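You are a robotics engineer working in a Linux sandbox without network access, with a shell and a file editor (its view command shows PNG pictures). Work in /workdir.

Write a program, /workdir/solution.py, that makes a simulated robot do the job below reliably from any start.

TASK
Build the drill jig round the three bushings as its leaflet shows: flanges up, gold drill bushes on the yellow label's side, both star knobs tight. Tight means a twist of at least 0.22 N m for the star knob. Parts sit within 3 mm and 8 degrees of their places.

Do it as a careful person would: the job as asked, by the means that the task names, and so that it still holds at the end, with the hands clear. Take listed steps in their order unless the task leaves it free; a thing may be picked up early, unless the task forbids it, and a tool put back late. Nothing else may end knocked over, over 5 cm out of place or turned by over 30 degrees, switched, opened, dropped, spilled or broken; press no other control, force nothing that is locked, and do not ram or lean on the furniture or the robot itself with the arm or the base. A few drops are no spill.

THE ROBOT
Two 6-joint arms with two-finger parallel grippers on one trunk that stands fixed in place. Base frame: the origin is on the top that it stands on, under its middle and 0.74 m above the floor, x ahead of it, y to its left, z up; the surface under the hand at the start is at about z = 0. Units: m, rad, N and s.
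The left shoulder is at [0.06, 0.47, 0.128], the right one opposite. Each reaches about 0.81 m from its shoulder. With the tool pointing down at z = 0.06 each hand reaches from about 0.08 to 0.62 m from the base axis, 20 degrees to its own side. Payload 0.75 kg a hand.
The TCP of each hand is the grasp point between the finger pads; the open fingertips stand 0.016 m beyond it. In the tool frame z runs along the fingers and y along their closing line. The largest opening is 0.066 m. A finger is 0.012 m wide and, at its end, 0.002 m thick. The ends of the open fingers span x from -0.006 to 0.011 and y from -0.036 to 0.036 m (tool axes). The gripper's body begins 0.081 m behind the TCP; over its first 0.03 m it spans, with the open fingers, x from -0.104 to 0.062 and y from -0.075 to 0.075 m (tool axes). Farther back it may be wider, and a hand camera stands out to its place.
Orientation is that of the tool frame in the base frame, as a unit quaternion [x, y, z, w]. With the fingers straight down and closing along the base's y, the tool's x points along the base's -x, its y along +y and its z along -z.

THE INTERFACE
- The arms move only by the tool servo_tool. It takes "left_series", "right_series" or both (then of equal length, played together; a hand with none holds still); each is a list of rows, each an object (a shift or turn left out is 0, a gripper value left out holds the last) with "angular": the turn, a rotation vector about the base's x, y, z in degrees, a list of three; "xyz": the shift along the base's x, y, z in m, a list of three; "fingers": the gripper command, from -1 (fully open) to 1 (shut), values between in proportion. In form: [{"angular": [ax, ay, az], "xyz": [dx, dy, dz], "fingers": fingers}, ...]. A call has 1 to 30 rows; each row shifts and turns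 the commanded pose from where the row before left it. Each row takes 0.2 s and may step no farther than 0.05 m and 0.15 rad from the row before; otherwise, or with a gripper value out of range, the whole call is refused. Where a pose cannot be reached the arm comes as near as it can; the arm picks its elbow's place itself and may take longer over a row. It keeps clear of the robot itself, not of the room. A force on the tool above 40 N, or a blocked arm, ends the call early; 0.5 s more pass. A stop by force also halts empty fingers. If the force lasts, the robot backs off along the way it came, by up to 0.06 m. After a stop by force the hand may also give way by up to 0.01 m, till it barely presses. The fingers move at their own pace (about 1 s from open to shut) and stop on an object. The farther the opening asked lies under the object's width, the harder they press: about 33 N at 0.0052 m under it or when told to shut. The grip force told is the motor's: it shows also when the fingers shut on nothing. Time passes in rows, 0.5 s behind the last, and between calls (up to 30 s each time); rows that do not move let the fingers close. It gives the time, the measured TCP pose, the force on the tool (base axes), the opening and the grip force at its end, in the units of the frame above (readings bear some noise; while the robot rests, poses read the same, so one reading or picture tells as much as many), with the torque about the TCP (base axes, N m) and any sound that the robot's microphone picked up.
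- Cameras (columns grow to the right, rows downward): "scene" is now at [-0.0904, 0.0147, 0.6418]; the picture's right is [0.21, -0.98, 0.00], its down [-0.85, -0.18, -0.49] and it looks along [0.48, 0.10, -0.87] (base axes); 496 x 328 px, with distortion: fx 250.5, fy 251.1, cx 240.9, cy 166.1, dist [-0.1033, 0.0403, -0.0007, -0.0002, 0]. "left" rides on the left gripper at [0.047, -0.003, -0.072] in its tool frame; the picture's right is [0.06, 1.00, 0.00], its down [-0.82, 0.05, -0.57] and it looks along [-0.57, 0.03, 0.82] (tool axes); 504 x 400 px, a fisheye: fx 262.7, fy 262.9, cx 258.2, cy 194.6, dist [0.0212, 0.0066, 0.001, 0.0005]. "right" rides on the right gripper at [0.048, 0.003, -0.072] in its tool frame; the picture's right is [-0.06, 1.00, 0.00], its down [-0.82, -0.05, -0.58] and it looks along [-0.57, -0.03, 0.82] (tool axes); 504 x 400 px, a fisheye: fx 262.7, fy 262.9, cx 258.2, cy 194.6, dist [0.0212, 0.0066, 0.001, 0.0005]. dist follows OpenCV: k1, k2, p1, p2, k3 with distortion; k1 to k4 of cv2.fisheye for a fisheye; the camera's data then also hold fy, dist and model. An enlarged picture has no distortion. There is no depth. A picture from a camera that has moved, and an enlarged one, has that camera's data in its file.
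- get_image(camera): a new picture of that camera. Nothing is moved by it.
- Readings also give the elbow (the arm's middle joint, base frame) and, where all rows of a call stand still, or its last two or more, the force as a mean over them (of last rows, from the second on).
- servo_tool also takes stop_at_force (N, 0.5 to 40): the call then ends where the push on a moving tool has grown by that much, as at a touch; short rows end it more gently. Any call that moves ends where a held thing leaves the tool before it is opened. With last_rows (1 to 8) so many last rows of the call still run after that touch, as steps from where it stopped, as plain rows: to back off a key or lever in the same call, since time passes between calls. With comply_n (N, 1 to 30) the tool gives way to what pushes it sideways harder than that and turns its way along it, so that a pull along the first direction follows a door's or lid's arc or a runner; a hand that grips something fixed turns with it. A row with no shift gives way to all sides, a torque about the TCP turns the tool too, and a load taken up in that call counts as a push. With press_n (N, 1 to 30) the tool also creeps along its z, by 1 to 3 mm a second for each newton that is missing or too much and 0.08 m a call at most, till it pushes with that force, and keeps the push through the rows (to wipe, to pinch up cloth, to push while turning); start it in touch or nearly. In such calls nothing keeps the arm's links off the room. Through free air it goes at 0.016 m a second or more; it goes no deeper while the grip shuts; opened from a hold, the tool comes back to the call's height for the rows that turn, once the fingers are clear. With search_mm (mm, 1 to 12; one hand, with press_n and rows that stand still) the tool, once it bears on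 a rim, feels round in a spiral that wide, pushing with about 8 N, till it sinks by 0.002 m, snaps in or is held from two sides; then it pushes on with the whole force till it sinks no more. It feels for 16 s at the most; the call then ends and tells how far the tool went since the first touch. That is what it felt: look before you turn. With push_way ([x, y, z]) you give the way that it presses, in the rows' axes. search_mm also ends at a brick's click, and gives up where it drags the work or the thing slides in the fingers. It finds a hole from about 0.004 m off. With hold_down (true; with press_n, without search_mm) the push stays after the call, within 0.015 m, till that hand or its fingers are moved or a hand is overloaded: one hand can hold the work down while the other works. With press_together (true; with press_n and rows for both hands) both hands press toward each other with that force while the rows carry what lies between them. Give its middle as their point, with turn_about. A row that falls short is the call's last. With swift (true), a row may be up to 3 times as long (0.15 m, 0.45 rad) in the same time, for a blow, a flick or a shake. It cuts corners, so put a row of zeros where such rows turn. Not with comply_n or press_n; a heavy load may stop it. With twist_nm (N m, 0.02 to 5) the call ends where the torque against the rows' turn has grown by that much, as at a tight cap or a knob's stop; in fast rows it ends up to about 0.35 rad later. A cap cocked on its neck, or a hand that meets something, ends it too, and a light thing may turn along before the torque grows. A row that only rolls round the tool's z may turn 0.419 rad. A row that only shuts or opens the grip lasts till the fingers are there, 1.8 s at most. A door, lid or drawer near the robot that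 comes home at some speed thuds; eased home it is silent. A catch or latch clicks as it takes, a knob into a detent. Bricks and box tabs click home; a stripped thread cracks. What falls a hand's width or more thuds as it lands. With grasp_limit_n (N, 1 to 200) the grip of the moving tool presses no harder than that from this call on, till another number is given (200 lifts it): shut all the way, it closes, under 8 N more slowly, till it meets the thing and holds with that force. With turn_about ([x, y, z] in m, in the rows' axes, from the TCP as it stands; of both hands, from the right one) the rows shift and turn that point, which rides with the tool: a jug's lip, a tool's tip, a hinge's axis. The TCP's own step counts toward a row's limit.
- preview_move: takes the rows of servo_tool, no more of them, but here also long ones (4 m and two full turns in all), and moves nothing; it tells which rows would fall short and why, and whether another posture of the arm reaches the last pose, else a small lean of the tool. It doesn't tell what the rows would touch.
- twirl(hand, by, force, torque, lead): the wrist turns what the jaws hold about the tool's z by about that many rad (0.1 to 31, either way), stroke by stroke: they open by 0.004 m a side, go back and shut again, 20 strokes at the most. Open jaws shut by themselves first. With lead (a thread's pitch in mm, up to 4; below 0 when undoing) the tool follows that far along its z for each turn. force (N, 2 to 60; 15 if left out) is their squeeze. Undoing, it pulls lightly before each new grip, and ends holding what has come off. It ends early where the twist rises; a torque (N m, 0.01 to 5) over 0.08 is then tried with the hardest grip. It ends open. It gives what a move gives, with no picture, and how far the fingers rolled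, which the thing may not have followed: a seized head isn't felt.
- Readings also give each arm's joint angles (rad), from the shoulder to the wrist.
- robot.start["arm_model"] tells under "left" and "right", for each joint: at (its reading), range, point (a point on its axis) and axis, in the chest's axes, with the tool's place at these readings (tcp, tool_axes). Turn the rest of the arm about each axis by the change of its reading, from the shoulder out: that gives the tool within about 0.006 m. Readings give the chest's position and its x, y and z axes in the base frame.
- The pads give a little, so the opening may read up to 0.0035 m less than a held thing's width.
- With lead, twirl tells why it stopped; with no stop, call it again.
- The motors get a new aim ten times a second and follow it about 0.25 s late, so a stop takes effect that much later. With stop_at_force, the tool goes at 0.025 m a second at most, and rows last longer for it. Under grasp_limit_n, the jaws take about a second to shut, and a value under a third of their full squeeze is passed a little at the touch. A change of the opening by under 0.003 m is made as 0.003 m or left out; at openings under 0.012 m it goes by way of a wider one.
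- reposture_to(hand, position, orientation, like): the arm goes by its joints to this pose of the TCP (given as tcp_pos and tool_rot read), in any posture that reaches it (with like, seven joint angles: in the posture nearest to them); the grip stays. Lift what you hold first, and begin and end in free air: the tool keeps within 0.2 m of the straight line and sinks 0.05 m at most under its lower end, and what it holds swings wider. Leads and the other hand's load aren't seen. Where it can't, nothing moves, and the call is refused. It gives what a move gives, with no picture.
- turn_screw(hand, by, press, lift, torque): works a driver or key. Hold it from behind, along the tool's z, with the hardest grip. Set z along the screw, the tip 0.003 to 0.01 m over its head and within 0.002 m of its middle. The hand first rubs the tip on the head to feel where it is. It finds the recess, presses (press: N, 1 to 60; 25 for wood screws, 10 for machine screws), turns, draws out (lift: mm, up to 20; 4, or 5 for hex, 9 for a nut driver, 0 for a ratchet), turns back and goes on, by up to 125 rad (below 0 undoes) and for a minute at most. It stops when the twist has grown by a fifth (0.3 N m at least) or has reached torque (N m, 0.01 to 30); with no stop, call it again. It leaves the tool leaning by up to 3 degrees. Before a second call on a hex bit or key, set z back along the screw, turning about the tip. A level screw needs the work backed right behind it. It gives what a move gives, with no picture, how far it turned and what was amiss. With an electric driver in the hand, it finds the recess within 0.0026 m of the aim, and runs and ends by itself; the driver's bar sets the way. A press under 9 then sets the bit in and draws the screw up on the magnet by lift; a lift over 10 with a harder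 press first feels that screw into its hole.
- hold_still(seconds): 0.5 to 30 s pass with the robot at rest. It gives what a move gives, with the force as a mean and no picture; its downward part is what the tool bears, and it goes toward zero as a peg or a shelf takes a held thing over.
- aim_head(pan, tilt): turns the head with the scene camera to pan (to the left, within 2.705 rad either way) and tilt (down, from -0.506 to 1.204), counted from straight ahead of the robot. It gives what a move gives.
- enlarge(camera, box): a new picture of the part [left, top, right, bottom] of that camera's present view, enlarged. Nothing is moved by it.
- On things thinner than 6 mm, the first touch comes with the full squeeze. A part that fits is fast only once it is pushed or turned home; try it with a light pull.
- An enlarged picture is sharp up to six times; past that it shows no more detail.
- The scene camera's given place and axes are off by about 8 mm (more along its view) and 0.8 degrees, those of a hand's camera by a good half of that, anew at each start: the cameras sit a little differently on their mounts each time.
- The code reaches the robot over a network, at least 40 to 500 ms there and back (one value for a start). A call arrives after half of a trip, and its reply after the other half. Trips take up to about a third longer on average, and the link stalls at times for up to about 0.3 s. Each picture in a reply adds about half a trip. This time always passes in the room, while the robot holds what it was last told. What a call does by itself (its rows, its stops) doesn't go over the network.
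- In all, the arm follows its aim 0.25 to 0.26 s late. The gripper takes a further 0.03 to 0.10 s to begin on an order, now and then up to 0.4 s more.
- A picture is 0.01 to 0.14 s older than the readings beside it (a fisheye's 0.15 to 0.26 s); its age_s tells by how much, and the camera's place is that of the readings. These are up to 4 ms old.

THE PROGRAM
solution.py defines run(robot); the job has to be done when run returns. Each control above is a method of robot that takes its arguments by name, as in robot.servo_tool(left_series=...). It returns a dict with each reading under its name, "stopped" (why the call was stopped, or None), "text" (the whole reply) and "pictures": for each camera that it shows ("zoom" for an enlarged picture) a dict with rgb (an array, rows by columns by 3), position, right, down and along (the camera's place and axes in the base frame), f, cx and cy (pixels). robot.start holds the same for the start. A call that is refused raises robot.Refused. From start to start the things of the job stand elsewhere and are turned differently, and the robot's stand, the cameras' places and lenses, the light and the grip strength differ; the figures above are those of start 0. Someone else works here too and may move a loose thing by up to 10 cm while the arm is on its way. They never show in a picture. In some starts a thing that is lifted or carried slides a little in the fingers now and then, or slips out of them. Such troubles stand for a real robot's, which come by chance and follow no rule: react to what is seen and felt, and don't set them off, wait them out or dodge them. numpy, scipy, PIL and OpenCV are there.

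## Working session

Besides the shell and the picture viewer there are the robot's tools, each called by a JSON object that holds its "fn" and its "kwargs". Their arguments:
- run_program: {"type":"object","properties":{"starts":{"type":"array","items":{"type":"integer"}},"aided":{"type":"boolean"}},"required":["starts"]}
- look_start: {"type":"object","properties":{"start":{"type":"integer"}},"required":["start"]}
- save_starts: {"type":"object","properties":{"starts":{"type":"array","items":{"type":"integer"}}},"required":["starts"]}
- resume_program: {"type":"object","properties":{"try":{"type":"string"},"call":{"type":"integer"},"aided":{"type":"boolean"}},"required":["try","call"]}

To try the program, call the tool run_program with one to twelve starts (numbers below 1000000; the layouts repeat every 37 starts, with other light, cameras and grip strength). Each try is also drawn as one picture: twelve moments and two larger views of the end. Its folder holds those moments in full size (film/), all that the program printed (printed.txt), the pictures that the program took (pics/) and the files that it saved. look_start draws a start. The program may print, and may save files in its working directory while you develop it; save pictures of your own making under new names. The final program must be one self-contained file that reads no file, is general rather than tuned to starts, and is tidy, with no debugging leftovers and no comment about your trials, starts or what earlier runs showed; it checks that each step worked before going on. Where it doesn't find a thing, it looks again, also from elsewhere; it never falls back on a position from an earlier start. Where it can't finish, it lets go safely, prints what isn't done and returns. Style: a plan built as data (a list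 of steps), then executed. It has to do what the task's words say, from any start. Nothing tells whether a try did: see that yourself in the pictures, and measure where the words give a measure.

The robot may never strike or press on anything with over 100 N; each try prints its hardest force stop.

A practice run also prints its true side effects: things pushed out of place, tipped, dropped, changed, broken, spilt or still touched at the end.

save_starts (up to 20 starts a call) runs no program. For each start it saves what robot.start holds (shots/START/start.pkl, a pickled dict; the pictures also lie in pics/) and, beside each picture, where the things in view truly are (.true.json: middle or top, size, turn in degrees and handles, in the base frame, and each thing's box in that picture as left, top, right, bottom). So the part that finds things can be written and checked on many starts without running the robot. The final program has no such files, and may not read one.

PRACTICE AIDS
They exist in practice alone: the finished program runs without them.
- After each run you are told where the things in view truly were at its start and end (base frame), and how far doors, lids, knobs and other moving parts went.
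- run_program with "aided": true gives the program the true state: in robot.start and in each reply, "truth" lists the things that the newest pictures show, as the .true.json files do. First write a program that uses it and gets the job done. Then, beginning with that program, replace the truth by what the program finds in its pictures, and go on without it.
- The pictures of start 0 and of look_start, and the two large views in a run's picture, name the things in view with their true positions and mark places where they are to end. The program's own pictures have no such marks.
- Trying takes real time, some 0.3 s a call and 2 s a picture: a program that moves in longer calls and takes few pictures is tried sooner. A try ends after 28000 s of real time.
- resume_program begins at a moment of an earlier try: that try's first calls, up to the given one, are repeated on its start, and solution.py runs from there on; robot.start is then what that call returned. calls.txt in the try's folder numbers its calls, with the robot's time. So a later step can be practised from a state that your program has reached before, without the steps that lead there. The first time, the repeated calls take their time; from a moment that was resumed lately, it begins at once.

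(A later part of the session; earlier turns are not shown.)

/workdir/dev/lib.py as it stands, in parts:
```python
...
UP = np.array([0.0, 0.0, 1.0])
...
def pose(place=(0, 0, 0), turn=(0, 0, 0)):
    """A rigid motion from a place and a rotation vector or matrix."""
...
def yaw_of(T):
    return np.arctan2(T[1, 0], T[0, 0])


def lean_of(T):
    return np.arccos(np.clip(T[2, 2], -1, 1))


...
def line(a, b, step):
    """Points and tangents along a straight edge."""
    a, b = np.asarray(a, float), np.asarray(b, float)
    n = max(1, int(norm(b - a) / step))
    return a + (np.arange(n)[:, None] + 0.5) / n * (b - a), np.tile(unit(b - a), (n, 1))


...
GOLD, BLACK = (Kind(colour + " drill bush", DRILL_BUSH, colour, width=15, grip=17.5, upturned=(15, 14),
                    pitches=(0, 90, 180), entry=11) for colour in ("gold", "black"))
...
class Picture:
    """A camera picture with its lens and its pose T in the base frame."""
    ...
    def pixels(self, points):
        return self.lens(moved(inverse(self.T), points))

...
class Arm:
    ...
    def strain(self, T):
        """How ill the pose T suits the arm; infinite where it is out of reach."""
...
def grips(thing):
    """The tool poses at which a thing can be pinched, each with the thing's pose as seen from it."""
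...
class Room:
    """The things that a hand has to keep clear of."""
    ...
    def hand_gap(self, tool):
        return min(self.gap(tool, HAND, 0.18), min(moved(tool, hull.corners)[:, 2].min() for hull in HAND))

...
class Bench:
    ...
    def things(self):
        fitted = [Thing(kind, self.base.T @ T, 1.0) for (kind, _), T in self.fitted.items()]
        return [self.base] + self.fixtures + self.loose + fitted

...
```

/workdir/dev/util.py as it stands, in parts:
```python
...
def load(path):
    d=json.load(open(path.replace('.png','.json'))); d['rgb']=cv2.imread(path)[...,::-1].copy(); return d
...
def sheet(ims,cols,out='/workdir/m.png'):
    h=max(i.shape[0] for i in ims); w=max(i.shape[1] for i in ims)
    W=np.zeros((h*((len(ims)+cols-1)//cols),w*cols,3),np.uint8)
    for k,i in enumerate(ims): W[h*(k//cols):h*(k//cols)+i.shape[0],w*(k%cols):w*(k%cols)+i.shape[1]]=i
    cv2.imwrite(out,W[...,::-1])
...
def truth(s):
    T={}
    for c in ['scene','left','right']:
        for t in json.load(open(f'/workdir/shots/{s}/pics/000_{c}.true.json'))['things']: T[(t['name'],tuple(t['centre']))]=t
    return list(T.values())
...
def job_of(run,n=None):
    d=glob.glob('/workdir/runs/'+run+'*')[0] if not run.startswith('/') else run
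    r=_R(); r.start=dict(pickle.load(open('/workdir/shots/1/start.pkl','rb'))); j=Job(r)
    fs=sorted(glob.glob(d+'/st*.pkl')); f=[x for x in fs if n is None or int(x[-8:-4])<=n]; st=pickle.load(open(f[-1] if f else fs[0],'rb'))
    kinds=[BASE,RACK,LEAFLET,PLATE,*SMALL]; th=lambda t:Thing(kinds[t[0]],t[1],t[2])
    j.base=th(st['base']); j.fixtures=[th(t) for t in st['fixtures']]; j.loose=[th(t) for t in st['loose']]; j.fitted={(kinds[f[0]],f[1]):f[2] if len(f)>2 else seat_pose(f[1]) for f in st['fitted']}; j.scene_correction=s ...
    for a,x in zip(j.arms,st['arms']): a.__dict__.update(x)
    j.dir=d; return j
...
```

```bash
cd /workdir/dev; cat src/45_cal* dbg.py build.py mk.sh lg.sh seg.sh ed.py util.py p1.py
```

```text
# ---------------------------------------------------------------- calibration

def fit_mount(arm, picture):
    """Finds how the camera sits on its hand from the open fingers in its picture."""
    tool = arm.tool()
    picture.blockers = []
    guesses = [shifted(tool, depth * MM * picture.T[:3, 2]) for depth in range(-10, 11, 2)]
    fit = locate(picture, arm.fingers(), guesses, 0.012, slack((3, 3, 3), (0.35, 0.35, 0.35)))
    if fit.support > 0.6:
        arm.mount = inverse(fit.T) @ picture.T
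    picture.T, picture.blockers = tool @ arm.mount, [(arm.fingers(), tool)]
    return fit.support > 0.6


@dataclass
class Sighting:
    """The base as a hand's camera saw it: its pose in the tool's frame, and the weights of its errors."""
    arm: Arm
    q: np.ndarray
    T: np.ndarray
    weights: np.ndarray


def sighting(arm, fit):
    doubt = np.linalg.inv(fit.information + np.eye(6)) + slack((0.6,) * 3, (0.15,) * 3)
    return Sighting(arm, arm.q, inverse(arm.tool()) @ fit.T, np.linalg.inv(np.linalg.cholesky(doubt)))


def varied(arm, poses, count, spare):
    """So many of the poses as differ most in the arm's joints, in an order that saves turning, and some spares."""
    if not poses:
        return []
    angles = np.array([arm.solve(tool) for tool in poses]) * [2, 2, 2, 2, 2, 0.7]
    chosen = [np.argmin([abs(yaw_of(tool) % (2 * np.pi) - np.pi) + norm(tool[:2, 2]) for tool in poses])]
    while len(chosen) < count + spare:
        chosen.append(norm(angles[:, None] - angles[chosen]).min(1).argmax())
    return [poses[k] for k in chosen[:1] + sorted(chosen[1:count], key=lambda k: angles[k, 5]) + chosen[count:]]


def calibrate(arms, sightings, rough):
    """Finds the arms' joint errors, and the base's pose, with which all sightings agree."""
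    def base_at(x):
        return standing(*rough[:2, 3] + x[-3:-1] * 0.015, 0, yaw_of(rough) + x[-1] * 0.02)

    def errors_at(x):
        return dict(zip(arms, x[:-3].reshape(len(arms), -1) * Arm.ERROR_SPREAD))

    def misfit(x):
        base, errors = base_at(x), errors_at(x)
        return np.concatenate([x] + [s.weights @ difference(s.arm.tool(s.q, errors[s.arm]) @ s.T, base)
                                     for s in sightings])

    x = least_squares(misfit, np.zeros(len(arms) * len(Arm.ERROR_SPREAD) + 3), loss="soft_l1", f_scale=2).x
    for arm, errors in errors_at(x).items():
        arm.errors = errors
    return base_at(x)


def scene_correction(picture, fit, base):
    """The motion that takes the scene camera from its told pose to where it sees the base in its true place."""
    carry = np.eye(6)
    carry[:3, 3:] = np.cross(base[:3, 3] - picture.T[:3, 3], np.eye(3))
    doubt = carry @ slack((6, 6, 10), (0.6, 0.6, 0.6), picture.T) @ carry.T
    noise = np.linalg.inv(fit.information + np.eye(6)) + slack((1,) * 3, (0.2,) * 3)
    return base @ inverse(nudged(base, doubt @ np.linalg.solve(doubt + noise, difference(fit.T, base))))


# ======== development only
import pickle, time, traceback, os
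np.set_printoptions(precision=2, suppress=True, linewidth=200)
_LOG = open("log.txt", "w"); _J = []; _N = [0]; _CALL = [0]; _T = [0.0]
def log(*a):
    print("[%d]" % _CALL[0], *a, file=_LOG, flush=True)
def _draw(pic, items, name):
    im = np.ascontiguousarray(pic.rgb[..., ::-1]).copy()
    for shape, T in items:
        for u in pic.outline(shape, T, 6)[1]:
            cv2.circle(im, tuple(np.round(u * 8).astype(int)), 6, (0, 255, 0), -1, cv2.LINE_AA, 3)
    cv2.putText(im, name, (4, 16), 0, .5, (255, 0, 255), 1)
    cv2.imwrite("o%04d.jpg" % _CALL[0], im, [1, 88])
_locate = locate
def locate(picture, shape, guesses, reach, doubt):
    fit = _locate(picture, shape, guesses, reach, doubt)
    who = traceback.extract_stack(limit=2)[0].name
    d = difference(fit.T, guesses[len(guesses) // 2])
    log("   see", who, "sup %.2f n %d" % (fit.support, fit.count), "d", d[:3] * 1e3, np.degrees(d[3:]))
    _draw(picture, [(shape, fit.T)], "%d %s %.2f" % (_CALL[0], who, fit.support))
    return fit
def _wrap(cls, name, before=None, after=None, result=None):
    f = getattr(cls, name)
    def g(self, *a, **k):
        if before: before(self, *a, **k)
        r = f(self, *a, **k)
        if after: after(self, *a, **k)
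        if result: result(self, r, *a, **k)
        return r
    setattr(cls, name, g)
def _moved(self, T, step=0, free=True):
    d = difference(self.tool() @ (self.hold if self.held else pose()), T @ (self.hold if self.held else pose()))
    log("      move z %.1f" % (T[2, 3] * 1e3), "err", d[:3] * 1e3, np.degrees(d[3:]), "F", np.array(self.reply[self.side + "_force"]).round())
_wrap(Arm, "move", after=_moved)
_wrap(Arm, "wind_back", after=_moved)
_wrap(Arm, "spread", after=lambda s, w: log("      spread %.1f -> %.1f" % (w * 1e3, s.width * 1e3), s.reply[s.side + "_finger_force"]))
def _where(a):
    j = _J[-1]; T = inverse(j.base.T) @ a.tool() @ (a.hold if a.held else pose())
    return "at %s tilt %s yaw %.1f F %s" % (T[:3, 3] * 1e3, np.degrees(T[:2, 2]), np.degrees(yaw_of(T)), np.array(a.reply[a.side + "_force"]).round())
_wrap(Arm, "press", before=lambda s, f, **k: log("      PRESS from", _where(s)), after=lambda s, f, **k: log("      PRESS", f, k, _where(s)))
_wrap(Arm, "twist", after=lambda s, a, *r, **k: log("      twist %.2f roll %.2f Tz %.2f w %.1f" % (a, s.roll, s.torque(), s.width * 1e3), _where(s)))
def _mv(m):
    return "%s %s at %s pitch %.0f lean %.2f yaw %.0f -> %s cost %.2f open %.0f" % (m.arm.side, m.thing.kind.name, (m.thing.middle * 1e3).round(), np.degrees(lean_of(m.thing.T)), -np.arcsin(np.clip(m.grip[2, 0], -1, 1)), np.degrees(yaw_of(m.grip)), (m.end[:3, 3] * 1e3).round(), m.cost, m.opening * 1e3)
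_wrap(Job, "pick", before=lambda s, m: log("PICK t=%.0f" % _T[0], _mv(m)))
_wrap(Job, "insert", result=lambda s, r, a, p: log(" INSERT", r, (p[:3, 3] * 1e3).round(), _where(a)))
_wrap(Job, "set_down", before=lambda s, a, T: log(" SETDOWN"))
_wrap(Job, "tighten", before=lambda s, st: log("TIGHTEN"))
_wrap(Job, "let_go", before=lambda s, a, *r: log("  release", _where(a)))
_wrap(Job, "sight_held", after=lambda s, a: log("   hold", moved(a.hold, a.held.waist[1]) * 1e3, "axis", np.degrees(a.hold[:2, 2]), _where(a) if a.held.kind is PLATE else ""))
_wrap(Job, "sight_seat", result=lambda s, r, a, k, seat: log("  SEAT", k.name, "%.2f" % r[1].score, difference(r[1].T, seat_pose(seat))[:3] * 1e3, "%.1f" % np.degrees(difference(r[1].T, seat_pose(seat))[5])))
def _loose(s, p):
    _draw(p, [(t.kind.shape, t.T) for t in s.things()], "survey")
    log("LOOSE", len(s.loose), "of", sum(s.wanted().values()), "; ".join("%s %s %.0f %.2f" % (t.kind.name[:5], (t.middle * 1e3).round(), np.degrees(lean_of(t.T)), t.score) for t in s.loose))
_wrap(Job, "find_loose", after=_loose)
_wrap(Job, "guesses_in", result=lambda s, r, p, kinds, k, c, reach: log("  guesses", c, "; ".join("%s %s %.0f %.2f" % (t.kind.name[:5], (t.middle * 1e3).round(), np.degrees(lean_of(t.T)), t.score) for t in r if t.score > 0.3) if reach is not np.inf else len(r)))
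_wrap(Job, "examine", result=lambda s, r, a, t: log("   examined", t.kind.name, (r.middle * 1e3).round(), "%.0f %.2f -> %.2f" % (np.degrees(lean_of(t.T)), t.score, r.score)))
_LOOKS = {}
def _looked(a, *r):
    _LOOKS[_CALL[0]] = (a.side, a.q, a.width, a.hold if a.held else None); pickle.dump(_LOOKS, open("looks.pkl", "wb"))
_wrap(Arm, "look", after=_looked)
_follow = Arm.follow
def follow(self, path, free=True):
    try: _follow(self, path, free)
    except Trouble:
        log("      q", self.q, "wanted", path[-1], "err", difference(self.tool(), self.tool(path[-1])) * 1e3); raise
Arm.follow = follow
_wrap(Job, "get_ready", after=lambda s: log("READY base", s.base.T[:2, 3] * 1e3, np.degrees(yaw_of(s.base.T)), [a.errors * 1e3 for a in s.arms]))
_wrap(Job, "__init__", after=lambda s, r: _J.append(s))
_wrap(Trouble, "__init__", before=lambda s, *a: log("TROUBLE", *a))
_KINDS = [BASE, RACK, LEAFLET, PLATE, *SMALL]
def _state(job):
    th = lambda t: t and (_KINDS.index(t.kind), t.T, t.score)
    return dict(base=th(job.base), fixtures=[th(t) for t in job.fixtures], loose=[th(t) for t in job.loose], fitted=[(_KINDS.index(k), s, T) for (k, s), T in job.fitted.items()], corr=job.scene_correction,
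                tight=[s for _, s in job.tight], refuted=[th(t) for t in job.refuted],
                arms=[dict(errors=a.errors, mount=a.mount, bias=a.bias, way=a.way, aim=a.aim, shoulder=a.shoulder, upper=a.upper, doubt=a.doubt) for a in job.arms])
def _restore(job, st):
    th = lambda t: Thing(_KINDS[t[0]], t[1], t[2])
    job.base = th(st["base"]); job.fixtures = [th(t) for t in st["fixtures"]]; job.loose = [th(t) for t in st["loose"]]
    job.fitted = {(_KINDS[f[0]], f[1]): f[2] if len(f) > 2 else seat_pose(f[1]) for f in st["fitted"]}; job.scene_correction = st["corr"]
    job.tight = {(KNOB, s) for s in st.get("tight", [])}; job.refuted = [th(t) for t in st.get("refuted", [])]
    for a, d in zip(job.arms, st["arms"]): a.__dict__.update(d)
def _save(s, step):
    log("STATE"); pickle.dump(_state(s), open("st%04d.pkl" % _CALL[0], "wb"))
_wrap(Job, "fit", before=_save); _wrap(Job, "tighten", before=_save)
class _Robot:
    def __init__(self, r): self._r = r
    def __getattr__(self, name):
        f = getattr(self._r, name)
        if name in ("start", "Refused"): return f
        def g(**k):
            _CALL[0] += 1
            try: r = f(**k)
            except self._r.Refused as e:
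                log("REFUSED", name, e); raise
            _T[0] = r.get("clock", _T[0])
            extra = [l for l in r["text"].split("\n") if l and not l.startswith(("clock", "left_", "right_", "chest", "head pan", "stopped", "stops so far")) and "joints allow" not in l]
            if r.get("stopped") or (extra and name not in ("get_image", "enlarge")): log("     ", name, "STOP:", r.get("stopped"), extra)
            return r
        return g
_run = run
def run(robot):
    r = _Robot(robot); t0 = time.time()
    if RESUME:
        class R2(_Robot):
            start = dict(robot.start)
        st0 = pickle.loads(bytes.fromhex(RESUME[1])); R2.start.update(st0); r = R2(robot)
        def ready(job):
            _restore(job, pickle.loads(bytes.fromhex(RESUME[0]))); _CALL[0] = RESUME[2]; job.calibrated = True
        Job.get_ready = ready
    try:
        _run(r)
    except BaseException as e:
        log(traceback.format_exc()[-1500:]); print("EXC", repr(e))
    j = _J[-1]
    log("END fitted", len(j.fitted), "real %.0f s" % (time.time() - t0)); print("fitted", len(j.fitted), "tight", len(j.tight), "real %.0f s" % (time.time() - t0))
#!/usr/bin/env python3
# builds solution.py with the debug hooks; optional: run folder and call number to resume from
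import sys,glob,pickle,os
open('/workdir/solution.py','w').write('def run(robot): print("BUILD FAILED")\n')
os.system('bash /workdir/dev/mk.sh')
s=open('/workdir/dev/lib.py').read()+open('/workdir/dev/dbg.py').read()
res=None
if len(sys.argv)>2:
    d=glob.glob('/workdir/runs/'+sys.argv[1]+'*')[0]; n=int(sys.argv[2])
    import json,numpy as np
    st0=pickle.load(open('/workdir/shots/1/start.pkl','rb'))
    pics={}
    for h in('left','right'):
        p=json.load(open(sorted(glob.glob('/workdir/runs/*_'+d.split('_')[-1]+'/pics/000_%s.json'%h))[-1])); p['rgb']=np.zeros((400,504,3),np.uint8)[:1,:1].repeat(400,0).repeat(504,1); pics[h]=p
    res=(open(d+'/st%04d.pkl'%n,'rb').read().hex(),pickle.dumps({'pictures':pics,'arm_model':st0['arm_model']}).hex(),n)
s+='\nRESUME = %r\n'%(res,)
if os.path.exists('/workdir/dev/extra.py'): s+=open('/workdir/dev/extra.py').read()
open('/workdir/solution.py','w').write(s); compile(s,'s','exec')
#!/bin/bash
# concatenates the sources into dev/lib.py
cd /workdir; cat dev/src/*.py > dev/lib.py
#!/bin/bash
grep -E "${P:-PICK|TROUBLE|STOP|SEAT|INSERT|SETDOWN|examined|END|Error}" /workdir/runs/$1*/log.txt | grep -v "it sank and bears" | sed -E 's/; the commanded pose is now the measured one//; s/ +/ /g; s/ drill bush//' | cut -c1-${W:-130} | head -${N:-60}
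#!/bin/bash
# seg.sh run from to [pattern-to-drop]
awk -v a=$2 -v b=$3 -F'[][]' '$2>=a && $2<=b' /workdir/runs/$1*/log.txt | grep -vE "${4:-STATE|guesses|LOOSE|see survey}" | sed -E 's/; the commanded pose is now the measured one//; s/ +/ /g; s/ drill bush//' | cut -c1-${W:-170} | head -${N:-45}
def sub(f,a,b,n=1):
    import glob
    f=glob.glob('/workdir/dev/src/%s*'%f)[0] if f[0].isdigit() else f
    s=open(f).read(); assert s.count(a)>=1,(f,a); open(f,'w').write(s.replace(a,b) if n==0 else s.replace(a,b,n))
def between(f,a,b,new):
    import glob
    f=glob.glob('/workdir/dev/src/%s*'%f)[0] if f[0].isdigit() else f
    s=open(f).read(); i=s.index(a); k=s.index(b,i) if b else len(s); open(f,'w').write(s[:i]+new+s[k:])
import sys, json, pickle, glob
sys.path.insert(0,'/workdir/dev')
import lib
from lib import *
np.set_printoptions(precision=4, suppress=True, linewidth=200)
def load(path):
    d=json.load(open(path.replace('.png','.json'))); d['rgb']=cv2.imread(path)[...,::-1].copy(); return d
def draw(pic,items,scale=1,gain=1.0,spacing=5):
    im=cv2.resize(pic.rgb,None,fx=scale,fy=scale,interpolation=cv2.INTER_CUBIC)
    if gain!=1: im=(255*(im/255.)**(1/gain)).astype(np.uint8)
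    im=np.ascontiguousarray(im)
    for shape,T in items:
        for u in pic.outline(shape,T,spacing)[1]:
            cv2.circle(im,tuple(np.round(((u+.5)*scale-.5)*8).astype(int)),5,(0,255,0),-1,cv2.LINE_AA,3)
    return im
def sheet(ims,cols,out='/workdir/m.png'):
    h=max(i.shape[0] for i in ims); w=max(i.shape[1] for i in ims)
    W=np.zeros((h*((len(ims)+cols-1)//cols),w*cols,3),np.uint8)
    for k,i in enumerate(ims): W[h*(k//cols):h*(k//cols)+i.shape[0],w*(k%cols):w*(k%cols)+i.shape[1]]=i
    cv2.imwrite(out,W[...,::-1])
def scatter(sets,xr,yr,size=(250,220),title=''):
    im=np.full((size[1],size[0],3),255,np.uint8)
    f=lambda x,y:(int((x-xr[0])/(xr[1]-xr[0])*(size[0]-1)),int((yr[1]-y)/(yr[1]-yr[0])*(size[1]-1)))
    for rg,ax in((xr,0),(yr,1)):
        st=min([s for s in(.01,.02,.05,.1,.2,.5,1,2,5,10,20,50,100) if (rg[1]-rg[0])/s<=14])
        for v in np.arange(np.ceil(rg[0]/st),rg[1]/st)*st:
            a,b=(f(v,yr[0]),f(v,yr[1])) if ax==0 else (f(xr[0],v),f(xr[1],v))
            cv2.line(im,a,b,(120,120,120) if abs(v)<1e-9 else (225,225,225))
        title+=' d%g'%st
    for (x,y),c in sets:
        for p in zip(np.atleast_1d(x),np.atleast_1d(y)): cv2.circle(im,f(*p),2,c,-1)
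    cv2.putText(im,title,(3,12),0,0.4,(0,0,0)); cv2.rectangle(im,(0,0),(size[0]-1,size[1]-1),(0,0,0)); return im
def geofit(make,g,views,reaches=(5,4,3,2,1.5,1.5),fixed=(),spread=1.0,quiet=False):
    """views: list of [picture, T, slack]; returns g and refined poses"""
    g=np.array(g,float); g0=g.copy(); Ts=[v[1] for v in views]
    for reach in reaches:
        H=np.eye(len(g))/spread**2; b=H@(g0-g); sup=[]; sh=make(*g); shs=[make(*(g+1e-4*e)) for e in np.eye(len(g))]
        for k,(p,T0,sl) in enumerate(views):
            rr=reach*max(1,0.25*MM/p.pixel_size(Ts[k][:3,3]))
            f=refine(p,sh,Ts[k],sl,(rr,rr)); T=Ts[k]=f.T; sup.append(f.support)
            eye=moved(inverse(T),p.T[:3,3]); step=3.013*norm(np.clip(eye,sh.low,sh.high)-eye)/p.f[0]
            pts,tan=sh.edges(eye,step); w=moved(T,pts); u=p.pixels(w)
            keep=p.holds(u)&~sh.hides(pts,eye)&p.visible(w)
            n=unit(p.pixels(moved(T,pts+1e-4*tan))-u)[:,::-1]*[-1,1]
            d,ok=p.nearest_edges(u,n,rr); cols=[]
            for j,s2 in enumerate(shs):
                p2=s2.edges(eye,step)[0]
                cols.append(((p.pixels(moved(T,p2))-u)*n).sum(1)/1e-4 if len(p2)==len(pts) and j not in fixed else 0*d)
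            pull=np.stack([((p.pixels(w+1e-5*e)-u)*n).sum(1) for e in np.eye(3)],1)/1e-5
            A=np.c_[pull,np.cross(w-T[:3,3],pull)]@np.linalg.cholesky(sl+1e-12*np.eye(6)); G=np.stack(cols,1)
            s=max(rr/3,.5); W=keep*ok/(1+(d/s)**2)**2/s**2
            P=np.linalg.inv(A.T*W@A+np.eye(6)); B=G.T*W@A
            H+=G.T*W@G-B@P@B.T; b+=G.T*W@d-B@P@(A.T*W@d)
        g=g+np.linalg.solve(H,b)
        if not quiet: print(reach,g.round(2),np.mean(sup).round(2))
    print('+-',np.sqrt(np.diag(np.linalg.inv(H))).round(2))
    return g,Ts
def truth(s):
    T={}
    for c in ['scene','left','right']:
        for t in json.load(open(f'/workdir/shots/{s}/pics/000_{c}.true.json'))['things']: T[(t['name'],tuple(t['centre']))]=t
    return list(T.values())
def true_pose(s,name):
    t=[t for t in truth(s) if t['name']==name][0]; return standing(*t['centre'][:2],0,np.radians(t['yaw']))
def crop(p,T,r,im):
    c=p.pixels(T[:3,3]).astype(int); return im[max(0,c[1]-r[1]):c[1]+r[1],max(0,c[0]-r[0]):c[0]+r[0]]
class _R: pass
def job_of(run,n=None):
    d=glob.glob('/workdir/runs/'+run+'*')[0] if not run.startswith('/') else run
    r=_R(); r.start=dict(pickle.load(open('/workdir/shots/1/start.pkl','rb'))); j=Job(r)
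    fs=sorted(glob.glob(d+'/st*.pkl')); f=[x for x in fs if n is None or int(x[-8:-4])<=n]; st=pickle.load(open(f[-1] if f else fs[0],'rb'))
    kinds=[BASE,RACK,LEAFLET,PLATE,*SMALL]; th=lambda t:Thing(kinds[t[0]],t[1],t[2])
    j.base=th(st['base']); j.fixtures=[th(t) for t in st['fixtures']]; j.loose=[th(t) for t in st['loose']]; j.fitted={(kinds[f[0]],f[1]):f[2] if len(f)>2 else seat_pose(f[1]) for f in st['fitted']}; j.scene_correction=st['corr']
    for a,x in zip(j.arms,st['arms']): a.__dict__.update(x)
    j.dir=d; return j
def pic_of(j,call,side=None,width=None):
    cs=[int(l.split()[0]) for l in open(j.dir+'/calls.txt') if 'get_image' in l or 'enlarge' in l]
    fs=sorted([f for f in glob.glob(j.dir+'/pics/*.png') if '/000_' not in f],key=lambda f:int(f.split('/')[-1].split('_')[0]))
    f=fs[len(fs)-len(cs)+cs.index(call)]; p=Picture(load(f))
    import os
    if os.path.exists(j.dir+'/looks.pkl'):
        side,q,width,hold=pickle.load(open(j.dir+'/looks.pkl','rb'))[call]; a=j.arms[side=='right']; a.q=q; p.hold=hold; width=round(width*1e3,1)
    else:
        a=j.arms[{'left':0,'right':1}[side or f.split('_')[-1][:-4]]]; a.q=a.unchain(p.told@inverse(a.told_mount))
    p.T=a.tool()@a.mount; p.arm=a; p.tool=a.tool()
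    if width: p.blockers=[(fingers(width,width),a.tool())]
    return p
from s2 import *
import os
class R: pass
def state(s):
    r=R(); r.start=pickle.load(open('/workdir/shots/%d/start.pkl'%s,'rb')); j=Job(r); f='/workdir/dev/cache_%d.pkl'%s
    kinds=[BASE,RACK,LEAFLET,PLATE,*SMALL]
    if not os.path.exists(f):
        p,C,K=large(s); j.base=Thing(BASE,level(K[0].T)); j.fixtures=[Thing(k.kind,level(k.T)) for k in K[2:]]
        j.look_at=lambda *a:None; j.find_loose(p)
        pickle.dump([(kinds.index(t.kind),t.T,t.score) for t in j.things()],open(f,'wb'))
    th=[Thing(kinds[k],T,sc) for k,T,sc in pickle.load(open(f,'rb'))]; j.base=th[0]; j.fixtures=th[1:3]; j.loose=th[3:]
    return j
def dry(j,verbose=False):
    t0=time.time(); out=[]
    def pick(m):
        j.loose.remove(m.thing); m.arm.held=m.thing; m.arm.q=m.arm.solve(m.grip); j.m=m
        rel=m.end@inverse(inverse(m.grip)@facing(m.thing,m.grip))
        out.append('%s%s%.1f'%(m.arm.side[0],m.thing.kind.name[:2].upper(),m.cost)+('(%.0f %.2f>%.2f)'%(np.degrees(lean_of(m.thing.T)),-np.arcsin(m.grip[2,0]),-np.arcsin(rel[2,0])) if m.cost>2.2 else ''))
    def check(arm,kind,seat): j.fitted[kind,seat]=seat_pose(seat); return True
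    def set_down(arm,T): arm.held.T=T; j.loose.append(arm.held); out[-1]+='v'
    j.pick,j.insert,j.set_down,j.check_seat,j.let_go=pick,lambda *a:True,set_down,check,lambda *a:0
    j.tighten=lambda st:j.tight.add((KNOB,j.open_seats(st)[0]))
    try:
        while j.next_step() and len(out)<45: getattr(j,j.next_step().skill)(j.next_step())
    except Trouble as e: out.append(str(e))
    return '%.0fs '%(time.time()-t0)+' '.join(out)
if __name__=='__main__':
  for s in map(int,sys.argv[1:]):
    j=state(s); print(s,len(j.loose),[(t.kind.name[:5],round(t.score,2)) for t in j.loose if t.score<.55],dry(j),flush=True)
```

```bash
cd /workdir/dev; cat k2.py; cat k3.py; cat p2.py; ls /workdir/runs | tail -22
```

```text
from k1 import *
def loc(S): return np.array([shifted(T,-a.shoulder*[1,1,0]) for a,T in S])
TB,TO=loc(B),loc(OK)
def margin(p,T):
    H=p[0]; P=np.array([[p[1],p[2],p[3]],[p[1],-p[2],p[3]],[p[5],0,p[6]],[p[8],0,p[9]],[p[11],p[12],p[13]],[p[11],-p[12],p[13]]]); c=np.array([p[4],p[4],p[7],p[10],p[14],p[14]])
    W=np.einsum('nij,kj->nki',T[:,:3,:3],P)+T[:,None,:3,3]*1e3
    W[...,2]=np.maximum(W[...,2]-H,0)
    return (norm(W)-c).min(1)
best=None; rng=np.random.default_rng(0)
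for t in range(25):
    p0=np.array([110,0,75,-85,105,-70,-100,80,50,-80,85,0,30,-140,100.])+rng.normal(0,12,15)*(t>0)
    r=least_squares(lambda p:np.r_[margin(p,TB),.02*(p-p0)],p0,loss='soft_l1',f_scale=2)
    if best is None or r.cost<best.cost: best=r
p=best.x; m=margin(p,TB); print(p.round(),np.percentile(m,[0,1,5,50,95,99,100]).round(1),np.percentile(margin(p,TO),[0,.5,2]).round(1))
F=np.array([feats(*b) for b in B]); print(np.c_[F,m][np.argsort(-m)[:8]].round(1))
from util import *
for s,u,e in ((9,(570,396),(622,95)),(0,(1290-744,455),(1310-744,82)),(12,(505,898-492),(528,592-492)),(3,(1285-744,968-492),(1330-744,573-492))):
    p=Picture(load(sorted(glob.glob('/workdir/runs/033_start%d/pics/*_scene.png'%s))[1]))
    print(s,'wall foot',p.on_level(np.array(u)/1.5,-.74),'bench corner',p.on_level(np.array(e)/1.5,0))
j=job_of('033_start8',731); room=Room([],j.arms)
t=[t for t in j.loose if t.kind is BLACK][0]
g=gripping(t,pointing(0,.82)); print([round(room.hand_gap(g@pose(-UP*d))*1e3,1) for d in (0,.025,.06)])
from p1 import *
def trial(s,kind,pitch,rng):
    j=state(s); out=[]
    for st in PLAN:
        if st.kind is kind: break
        if st.skill=='fit':
            for seat in st.seats: j.fitted[st.kind,seat]=seat_pose(seat)
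            j.loose=[t for t in j.loose if t.kind is not st.kind]
    mine=[t for t in j.loose if t.kind is kind]
    if not mine: return None
    th=mine[rng.integers(len(mine))]; j.loose=[t for t in j.loose if t.kind is not kind]
    for seat in st.seats[1:]: j.fitted[kind,seat]=seat_pose(seat)
    tree=cKDTree(Room(j.things(),j.arms).points[:,:2])
    for _ in range(200):
        a=rng.uniform(0,6.28); spot=th.middle+rng.uniform(.04,.1)*np.array([np.cos(a),np.sin(a),0])
        if tree.query(spot[:2])[0]>kind.shape.high[0]+.012: break
    t=Thing(kind,resting(kind,spot,0,np.radians(pitch),rng.uniform(0,6.28)),.7); j.loose.append(t)
    j.next_step=lambda:st if j.open_seats(st) else None
    return (spot[:2]*1e3).round(),dry(j)
if __name__=='__main__':
    kind=globals()[sys.argv[1]]; pitch=int(sys.argv[2]); rng=np.random.default_rng(int(sys.argv[4]) if len(sys.argv)>4 else 0); bad=0; n=int(sys.argv[3]); mv=[]
    for k in range(n):
        s=[1,4,5,6,8,11,12,13,14,17][k%10]; r=trial(s,kind,pitch,rng)
        if r is None: continue
        if 'reached' in r[1] or r[1].count('v')>3: bad+=1; print('  ',k,s,*r,flush=True)
        else: mv.append(r[1].count('v'))
    print(kind.name,pitch,'bad',bad,'of',n,'set-downs',np.bincount(mv))
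025_start13
025_start5
026_start5
027_start5
028_start5
029_start0
029_start4
029_start6
029_start8
030_start0
030_start4
030_start6
030_start8
031_start8
032_start8
033_start0
033_start12
033_start3
033_start7
033_start8
033_start9
034_start12
```

```bash
cd /workdir/dev; ./lg.sh 033_start8 | head -40; grep -n "out of reach" /workdir/runs/033_start3/log.txt | head -3 | cut -c1-300
```

```text
[39] PICK t=80 right spigot at [ 67. -344. 22.] pitch 0 lean -0.50 yaw -105 -> [280. -32. 10.] cost 1.93 open 32
[43] examined spigot [ 68. -339. 24.] 0 0.68 -> 0.89
[58] INSERT True [62. 0. 10.] at [61.49 -0.56 11.03] tilt [-0.45 -0.25] yaw -134.9 F [-1. -2. 6.]
[63] SEAT spigot 1.00 [-0.26 -0.78 -0.15] -0.0
[63] PICK t=141 left spigot at [351. 45. 22.] pitch 0 lean 0.00 yaw 105 -> [282. 92. 10.] cost 0.33 open 32
[68] examined spigot [352. 46. 22.] 0 0.65 -> 0.85
[86] INSERT True [-62. 0. 10.] at [-61.25 0.15 10.54] tilt [-0.19 -0.06] yaw 0.0 F [-1. 3. 17.]
[91] SEAT spigot 0.78 [0.24 0.36 0.01] -0.0
[91] PICK t=182 right spigot at [ 363. -155. 22.] pitch 0 lean 0.00 yaw -45 -> [280. 31. 10.] cost 0.84 open 32
[96] examined spigot [ 364. -154. 22.] 0 0.58 -> 0.89
[100] TROUBLE the fingers missed the spigot
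[117] examined spigot [ 426. -216. 13.] 103 0.50 -> 0.59
[118] examined spigot [ 426. -216. 13.] 103 0.44 -> 0.63
[119] examined spigot [ 423. -217. 13.] 90 0.32 -> 0.25
[119] PICK t=241 right spigot at [ 426. -216. 13.] pitch 103 lean 0.94 yaw 136 -> [200. -20. 0.] cost 7.85 open 32
[124] examined spigot [ 427. -215. 11.] 103 0.63 -> 0.82
[129] SETDOWN
[138] PICK t=283 left spigot at [200. -18. 22.] pitch 0 lean 0.00 yaw 105 -> [280. 31. 10.] cost 0.51 open 32
[144] examined spigot [198. -19. 23.] 0 0.63 -> 0.88
[161] INSERT True [ 0. 0. 10.] at [ 0.33 0.55 10.73] tilt [-0.2 -0.28] yaw 30.1 F [0. 0. 8.]
[166] SEAT spigot 0.81 [-0.19 0.44 0.17] -0.1
[166] PICK t=324 left bushing at [ -7. 303. 13.] pitch 0 lean -0.25 yaw 75 -> [279. 93. 34.] cost 0.78 open 60
[170] examined bushing [ -6. 301. 14.] 0 0.67 -> 0.90
[184] INSERT True [-62. 0. 34.] at [-61.36 0.97 35.01] tilt [0.16 0.09] yaw -0.2 F [ 1. -1. 7.]
[189] SEAT bushing 0.97 [ 0.38 0.95 -0.78] -0.0
[189] PICK t=357 left bushing at [370. 362. 13.] pitch 0 lean 0.00 yaw 135 -> [280. 31. 34.] cost 0.54 open 60
[193] examined bushing [371. 364. 13.] 0 0.65 -> 0.81
[207] INSERT True [ 0. 0. 34.] at [ 1.38 0.51 34.76] tilt [-0.05 0.16] yaw 0.0 F [-1. 1. 13.]
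[212] SEAT bushing 0.90 [ 0.47 0.46 -0.04] -0.0
[212] PICK t=389 left bushing at [235. 483. 13.] pitch 0 lean 0.00 yaw -90 -> [280. -31. 34.] cost 0.68 open 60
[217] examined bushing [236. 484. 13.] 0 0.60 -> 0.83
[231] INSERT True [62. 0. 34.] at [63.01 -0.12 34.47] tilt [ 0.18 -0.02] yaw -179.7 F [-0. -1. 15.]
[236] SEAT bushing 0.93 [-0.17 -0.12 -0.14] 0.1
[236] PICK t=427 left pillar at [158. 328. 18.] pitch 0 lean 0.00 yaw 165 -> [280. 145. 24.] cost 0.63 open 38
[240] examined pillar [159. 329. 20.] 0 0.80 -> 0.87
[255] INSERT True [-115. 0. 24.] at [-114.84 -0.27 25.36] tilt [ 0.09 -0.47] yaw 29.9 F [ 0. -0. 15.]
[260] SEAT pillar 0.93 [-0.27 0.21 0.85] -0.0
[260] PICK t=463 left pillar at [ 40. 186. 18.] pitch 1 lean -0.25 yaw 105 -> [281. -84. 24.] cost 0.85 open 38
[264] examined pillar [ 40. 185. 20.] 1 0.71 -> 0.81
[280] servo_tool STOP: None ['the left tool went since the first touch: [-0.0012, 0.0029, -0.0549]']
209:[219]       servo_tool STOP: None ["left hand out of reach, approached as far as the arm can: row 1 (row 1: the arm would meet the robot's body; short by 0.008 m and 0.0 rad)"]
259:[279]       servo_tool STOP: None ["left hand out of reach, approached as far as the arm can: row 1 (row 1: the arm would meet the robot's body; short by 0.008 m and 0.0 rad)"]
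```

```bash
cd /workdir/dev; ./seg.sh 033_start8 700 760 "STATE|guesses|see survey|see " | cut -c1-260 | head -40; cat > k4.py <<'E'
from util import *
j=job_of('033_start8',731)
t=[t for t in j.loose if t.kind is BLACK]
for x in t: print(x.middle, np.degrees(lean_of(x.T)), np.degrees(yaw_of(x.T)))
t=t[0]
room=Room([o for o in j.things() if o is not t],j.arms)
for g,h in grips(t):
    print(np.degrees(yaw_of(g)).round(), (-np.arcsin(g[2,0])).round(2), [round(room.hand_gap(g@pose(-UP*d))*1e3,1) for d in (0,.025,.06)], [round(a.strain(g),1) for a in j.arms])
E
python3 k4.py
```

```text
[700] move z 46.5 err [-1.06 0.78 0.49] [ 0.1 -0.07 0.16] F [ 0. -1. -4.]
[700] SETDOWN
[702] hold [ 3.11 0.19 12.47] axis [-57.3 0.04] 
[703] move z 40.0 err [-0.01 -1.24 -0.07] [ 0.07 -0. -0.31] F [ 0. -1. 1.]
[704] move z 27.0 err [-0.59 0.02 1.3 ] [-0.1 -0.07 -0.09] F [ 0. -2. 2.]
[705] move z 18.0 err [ 0.29 -0.29 2.67] [0.2 0.01 0.09] F [-2. 2. 17.]
[705] release at [ -50.26 -189.7 8.17] tilt [ 0.1 57.3] yaw -176.9 F [-2. 2. 17.]
[706] spread 25.7 -> 25.4 0.1
[707] move z 37.7 err [1.33 1.14 1.95] [-0.09 0.06 0.32] F [ 1. 0. -3.]
[708] PICK t=1233 left black at [100. 80. 8.] pitch 90 lean 0.82 yaw -0 -> [100. 80. 0.] cost 6.48 open 31
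[709] spread 50.0 -> 49.6 0.1
[712] move z 61.2 err [-1.28 -0.87 8.35] [-0.24 -0.47 0.09] F [-3. 2. 13.]
[713] examined black [102. 80. 8.] 90 0.59 -> 0.55
[714] spread 31.0 -> 30.7 0.1
[715] servo_tool STOP: stopped in row 5 (left hand): the force on the tool passed its limit at 47 N (the readings are from after the stop) []
[715] TROUBLE the left arm was stopped in row 5 (left hand): the force on the tool passed its limit at 47 N (the readings are from after the stop)
[715] q [ 1. 0.48 1.63 0.72 1.44 -2.42] wanted [ 1.04 0.54 1.67 0.73 1.42 -2.43] err [ 22.12 -5.21 29.96 -52.26 -40.05 33.14]
[716] spread 42.7 -> 42.6 0.0
[719] spread 66.0 -> 65.5 0.0
[720] spread 66.0 -> 65.5 0.1
[731] LOOSE 1 of 1 black [101. 80. 7.] 90 0.55
[731] PICK t=1265 left black at [101. 80. 7.] pitch 90 lean 0.82 yaw -0 -> [100. 80. 0.] cost 8.03 open 31
[732] spread 50.0 -> 49.6 0.0
[735] move z 61.1 err [-0.72 -1.79 9.35] [-0.18 0.03 0.51] F [ 1. 3. 18.]
[736] examined black [102. 80. 8.] 90 0.55 -> 0.55
[737] spread 31.0 -> 30.7 0.0
[738] servo_tool STOP: stopped in row 4 (left hand): the force on the tool passed its limit at 49 N (the readings are from after the stop) []
[738] TROUBLE the left arm was stopped in row 4 (left hand): the force on the tool passed its limit at 49 N (the readings are from after the stop)
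[738] q [ 1. 0.48 1.63 0.72 1.45 -2.41] wanted [ 1.04 0.54 1.67 0.74 1.42 -2.43] err [ 23.83 -4.64 31.1 -49.38 -34.14 33.49]
[739] spread 42.7 -> 42.6 0.2
[742] spread 66.0 -> 65.5 0.0
[743] spread 66.0 -> 65.5 0.0
[754] LOOSE 1 of 1 black [101. 80. 7.] 90 0.55
[754] PICK t=1299 left black at [101. 80. 7.] pitch 90 lean 0.00 yaw -179 -> [90. 80. 7.] cost 0.11 open 31
[755] spread 50.0 -> 49.6 0.0
[757] move z 79.5 err [-0.49 -1.92 2.18] [ 0.13 -0.05 -0.12] F [-0. -1. 2.]
[758] examined black [100. 80. 9.] 90 0.55 -> 0.59
[759] spread 31.0 -> 30.7 0.0
[760] move z 46.1 err [-0.05 -1.42 -0.25] [-0.07 -0. 0.23] F [ 1. -2. 2.]
[0.1015 0.0804 0.0075] 90.14672820934638 179.91334531388674
180.0 0.0 [np.float64(30.0), np.float64(30.0), np.float64(30.0)] [0.0, 0.0]
180.0 0.3 [np.float64(20.9), np.float64(28.8), np.float64(27.4)] [0.0, 0.0]
180.0 0.5 [np.float64(8.3), np.float64(10.2), np.float64(4.9)] [0.0, 0.0]
180.0 0.65 [np.float64(-0.2), np.float64(-4.1), np.float64(-13.4)] [0.0, 0.0]
180.0 0.75 [np.float64(-4.5), np.float64(-10.3), np.float64(-16.3)] [0.0, 0.0]
180.0 0.82 [np.float64(-8.7), np.float64(-15.6), np.float64(-19.4)] [0.0, np.float64(0.0)]
180.0 0.88 [np.float64(-11.2), np.float64(-16.3), np.float64(-23.9)] [0.0, np.float64(0.1)]
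180.0 0.94 [np.float64(-13.0), np.float64(-16.3), np.float64(-23.9)] [0.0, np.float64(0.1)]
180.0 -0.3 [np.float64(-3.0), np.float64(11.3), np.float64(19.4)] [0.0, 0.0]
180.0 -0.5 [np.float64(-28.9), np.float64(-19.2), np.float64(12.4)] [0.0, np.float64(0.0)]
180.0 -0.65 [np.float64(-34.8), np.float64(-31.1), np.float64(-5.8)] [0.0, np.float64(0.1)]
180.0 -0.72 [np.float64(-34.8), np.float64(-34.7), np.float64(-17.3)] [0.0, np.float64(0.2)]
-0.0 0.0 [np.float64(19.1), np.float64(19.1), np.float64(23.0)] [0.0, 0.0]
-0.0 0.3 [np.float64(30.0), np.float64(30.0), np.float64(30.0)] [0.0, 0.0]
-0.0 0.5 [np.float64(22.4), np.float64(22.4), np.float64(27.4)] [0.0, 0.0]
-0.0 0.65 [np.float64(6.5), np.float64(1.6), np.float64(7.5)] [0.0, np.float64(0.1)]
-0.0 0.75 [np.float64(2.8), np.float64(-9.1), np.float64(-8.5)] [0.0, np.float64(0.2)]
-0.0 0.82 [np.float64(5.4), np.float64(-13.7), np.float64(-14.5)] [0.0, np.float64(0.4)]
-0.0 0.88 [np.float64(-0.4), np.float64(-14.2), np.float64(-19.2)] [0.0, np.float64(0.7)]
-0.0 0.94 [np.float64(-10.0), np.float64(-11.3), np.float64(-19.8)] [0.0, inf]
-0.0 -0.3 [np.float64(19.0), np.float64(19.1), np.float64(19.1)] [0.0, 0.0]
-0.0 -0.5 [np.float64(0.5), np.float64(5.4), np.float64(-1.7)] [0.0, 0.0]
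-0.0 -0.65 [np.float64(-7.3), np.float64(-6.4), np.float64(-15.7)] [0.0, 0.0]
-0.0 -0.72 [np.float64(-10.3), np.float64(-11.0), np.float64(-16.3)] [0.0, 0.0]
```

```bash
cd /workdir/dev; cat /workdir/runs/0[23]*/log.txt | grep -o "out of reach.*" | sed -E 's/[0-9.]+/N/g' | sort | uniq -c | sort -rn | head; grep -l "out of reach, app" /workdir/runs/*/log.txt; cat > w1.py <<'E'
from util import *
ims=[]
for s in range(20):
    st=pickle.load(open('/workdir/shots/%d/start.pkl'%s,'rb')); p=Picture(st['pictures']['scene'])
    ys=[t['centre'][1] for t in truth(s) if 'leaflet' not in t['name']]
    # top view
    X,Y=np.meshgrid(np.linspace(.7,-.1,80),np.linspace(.9,-.9,180),indexing='ij')
    px=p.pixels(np.c_[X.ravel(),Y.ravel(),0*X.ravel()]).reshape(80,180,2).astype(np.float32)
    im=cv2.remap(p.rgb,px,None,cv2.INTER_LINEAR); im=cv2.resize(im,None,fx=2,fy=2)
    for y,c in((min(ys),(255,0,0)),(-.6,(0,255,0)),(max(ys),(255,0,0))): cv2.line(im,(int((.9-y)*200),0),(int((.9-y)*200),20),c)
    cv2.putText(im,'%d %.2f %.2f'%(s,max(ys),min(ys)),(3,150),0,.5,(255,255,0)); ims.append(im)
sheet(ims,4)
E
python3 w1.py
```

```text
      7 out of reach
      4 out of reach, approached as far as the arm can: row N (row N: the arm would meet the robot's body; short by N m and N rad)"]
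      4 out of reach, approached as far as the arm can: row N (row N: the arm is stretched; short by N m and N rad)']
      3 out of reach, approached as far as the arm can: row N (row N: joint N at its end (N is at the shoulder); short by N m and N rad)']
/workdir/runs/019_start13/log.txt
/workdir/runs/029_start0/log.txt
/workdir/runs/029_start4/log.txt
/workdir/runs/029_start6/log.txt
/workdir/runs/029_start8/log.txt
/workdir/runs/033_start12/log.txt
/workdir/runs/033_start3/log.txt
```

View /workdir/m.png

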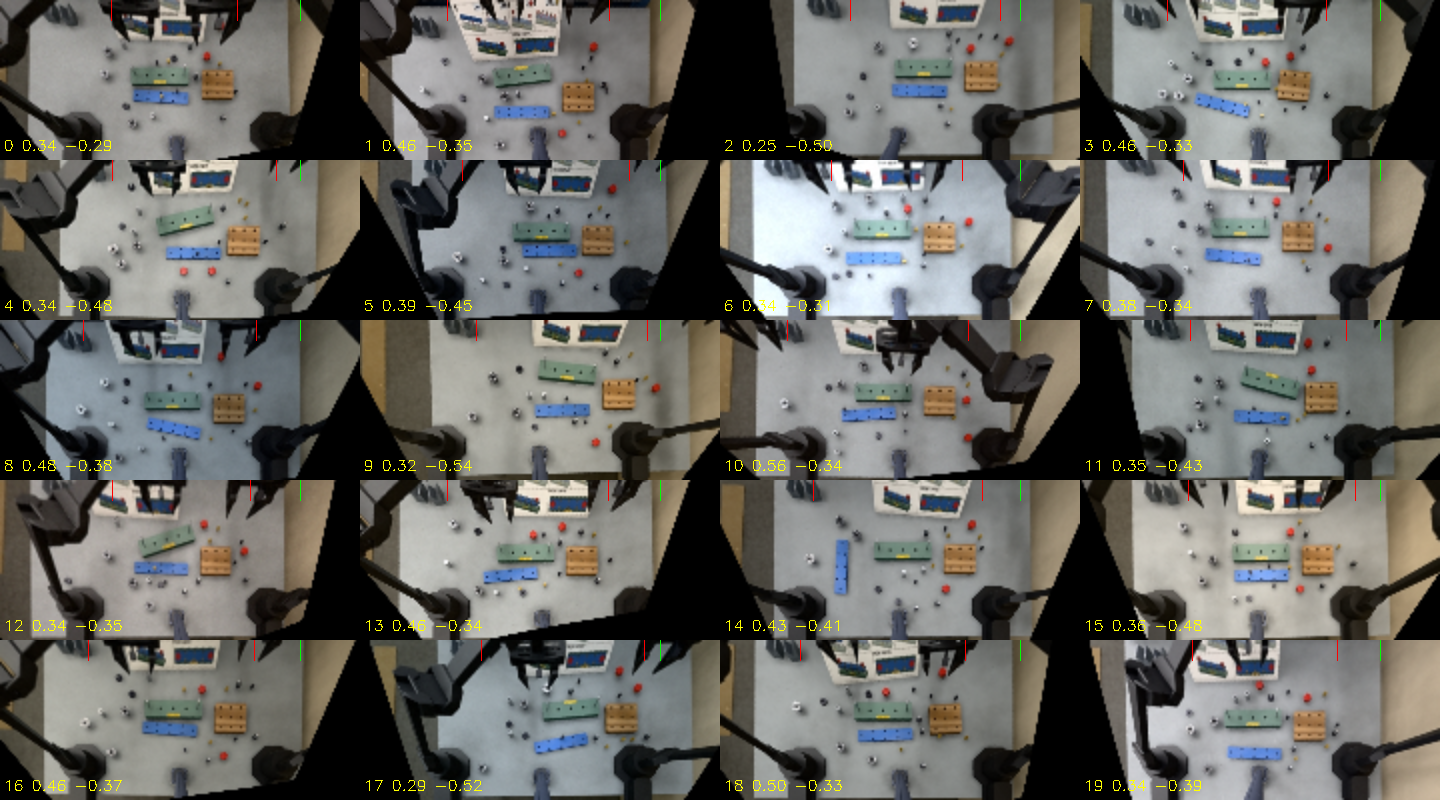

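```bash
cd /workdir/dev; grep -nE "examined pillar|TROUBLE|LOOSE|PICK.*pillar|see examine" /workdir/runs/033_start0/log.txt | awk -F'[][]' '$2>=225 && $2<=480' | sed -E 's/^[0-9]+://; s/ +/ /g; s/; (washe|star|gold|black|plate).*//; s/ d \[.*//' | cut -c1-150 | head -70
```

```text
[240] PICK t=419 left pillar at [131. 115. 18.] pitch 1 lean 0.00 yaw 150 -> [330. 193. 24.] cost 0.56 open 38
[244] see examine sup 0.92 n 540
[244] examined pillar [130. 116. 21.] 1 0.71 -> 0.92
[250] TROUBLE the left arm was stopped in row 8 (left hand): the held thing left the tool; the commanded pose is now the measured one
[264] LOOSE 13 of 13 plate [230. 77. 6.] 0 0.98
[264] PICK t=449 left pillar at [482. 254. 18.] pitch 0 lean 0.00 yaw 90 -> [330. 193. 24.] cost 0.52 open 38
[268] see examine sup 0.85 n 623
[268] examined pillar [484. 255. 20.] 0 0.67 -> 0.85
[274] TROUBLE the left arm was stopped in row 6 (left hand): the held thing left the tool; the commanded pose is now the measured one
[291] see examine sup 0.48 n 111
[291] examined pillar [246. 357. 12.] 90 0.55 -> 0.48
[292] see examine sup 0.47 n 107
[292] examined pillar [246. 356. 9.] 90 0.54 -> 0.47
[293] see examine sup 0.46 n 117
[293] examined pillar [246. 355. 8.] 90 0.51 -> 0.46
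[296] see examine sup 0.41 n 83
[296] examined pillar [328. 12. 36.] 90 0.49 -> 0.41
[297] see examine sup 0.48 n 86
[297] examined pillar [244. 353. 9.] 90 0.48 -> 0.48
[298] see examine sup 0.62 n 49
[298] examined pillar [411. 130. 15.] 0 0.41 -> 0.62
[299] see examine sup 0.41 n 99
[299] examined pillar [328. 65. 30.] 90 0.40 -> 0.41
[300] see examine sup 0.32 n 119
[300] examined pillar [329. 140. 38.] 0 0.38 -> 0.32
[301] see examine sup 0.66 n 169
[301] examined pillar [351. 251. 14.] 90 0.37 -> 0.66
[302] see examine sup 0.38 n 83
[302] examined pillar [330. 11. 48.] 90 0.37 -> 0.38
[303] see examine sup 0.28 n 95
[303] examined pillar [344. 233. 20.] 0 0.34 -> 0.28
[303] LOOSE 13 of 13 plate [230. 77. 6.] 0 0.98
[303] PICK t=514 left pillar at [411. 130. 15.] pitch 0 lean 0.00 yaw 90 -> [330. 193. 24.] cost 0.53 open 38
[307] see examine sup 0.02 n 15
[307] examined pillar [398. 125. 12.] 0 0.62 -> 0.00
[307] TROUBLE the pillar is not where it was
[324] see examine sup 0.23 n 42
[324] examined pillar [336. 27. 34.] 90 0.49 -> 0.23
[325] see examine sup 0.27 n 62
[325] examined pillar [342. 88. 38.] 90 0.32 -> 0.27
[326] see examine sup 0.20 n 66
[326] examined pillar [353. 135. 37.] 90 0.32 -> 0.20
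[327] see examine sup 0.24 n 46
[327] examined pillar [337. 31. 35.] 90 0.31 -> 0.24
[331] see examine sup 0.68 n 184
[331] examined pillar [245. 350. 14.] 90 0.51 -> 0.68
[332] see examine sup 0.61 n 48
[332] examined pillar [196. 346. 20.] 0 0.42 -> 0.61
[333] see examine sup 0.61 n 48
[333] examined pillar [196. 347. 20.] 0 0.41 -> 0.61
[334] see examine sup 0.52 n 81
[334] examined pillar [196. 354. 14.] 90 0.36 -> 0.52
[334] LOOSE 13 of 13 plate [230. 77. 6.] 0 0.98
[334] PICK t=567 left pillar at [196. 346. 20.] pitch 0 lean -0.25 yaw -135 -> [329. -37. 24.] cost 0.69 open 38
[338] see examine sup 0.03 n 18
[338] examined pillar [217. 350. 17.] 0 0.61 -> 0.00
[338] TROUBLE the pillar is not where it was
[356] see examine sup 0.48 n 109
[356] examined pillar [246. 355. 9.] 90 0.53 -> 0.48
[357] see examine sup 0.59 n 135
[357] examined pillar [247. 352. 16.] 90 0.53 -> 0.59
[358] see examine sup 0.49 n 110
[358] examined pillar [245. 354. 8.] 90 0.51 -> 0.49
[359] see examine sup 0.41 n 55
[359] examined pillar [381. 363. 13.] 90 0.36 -> 0.41
[362] see examine sup 0.36 n 73
[362] examined pillar [328. 12. 37.] 90 0.49 -> 0.36
[363] see examine sup 0.62 n 50
[363] examined pillar [412. 132. 15.] 0 0.41 -> 0.62
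[364] see examine sup 0.27 n 101
```

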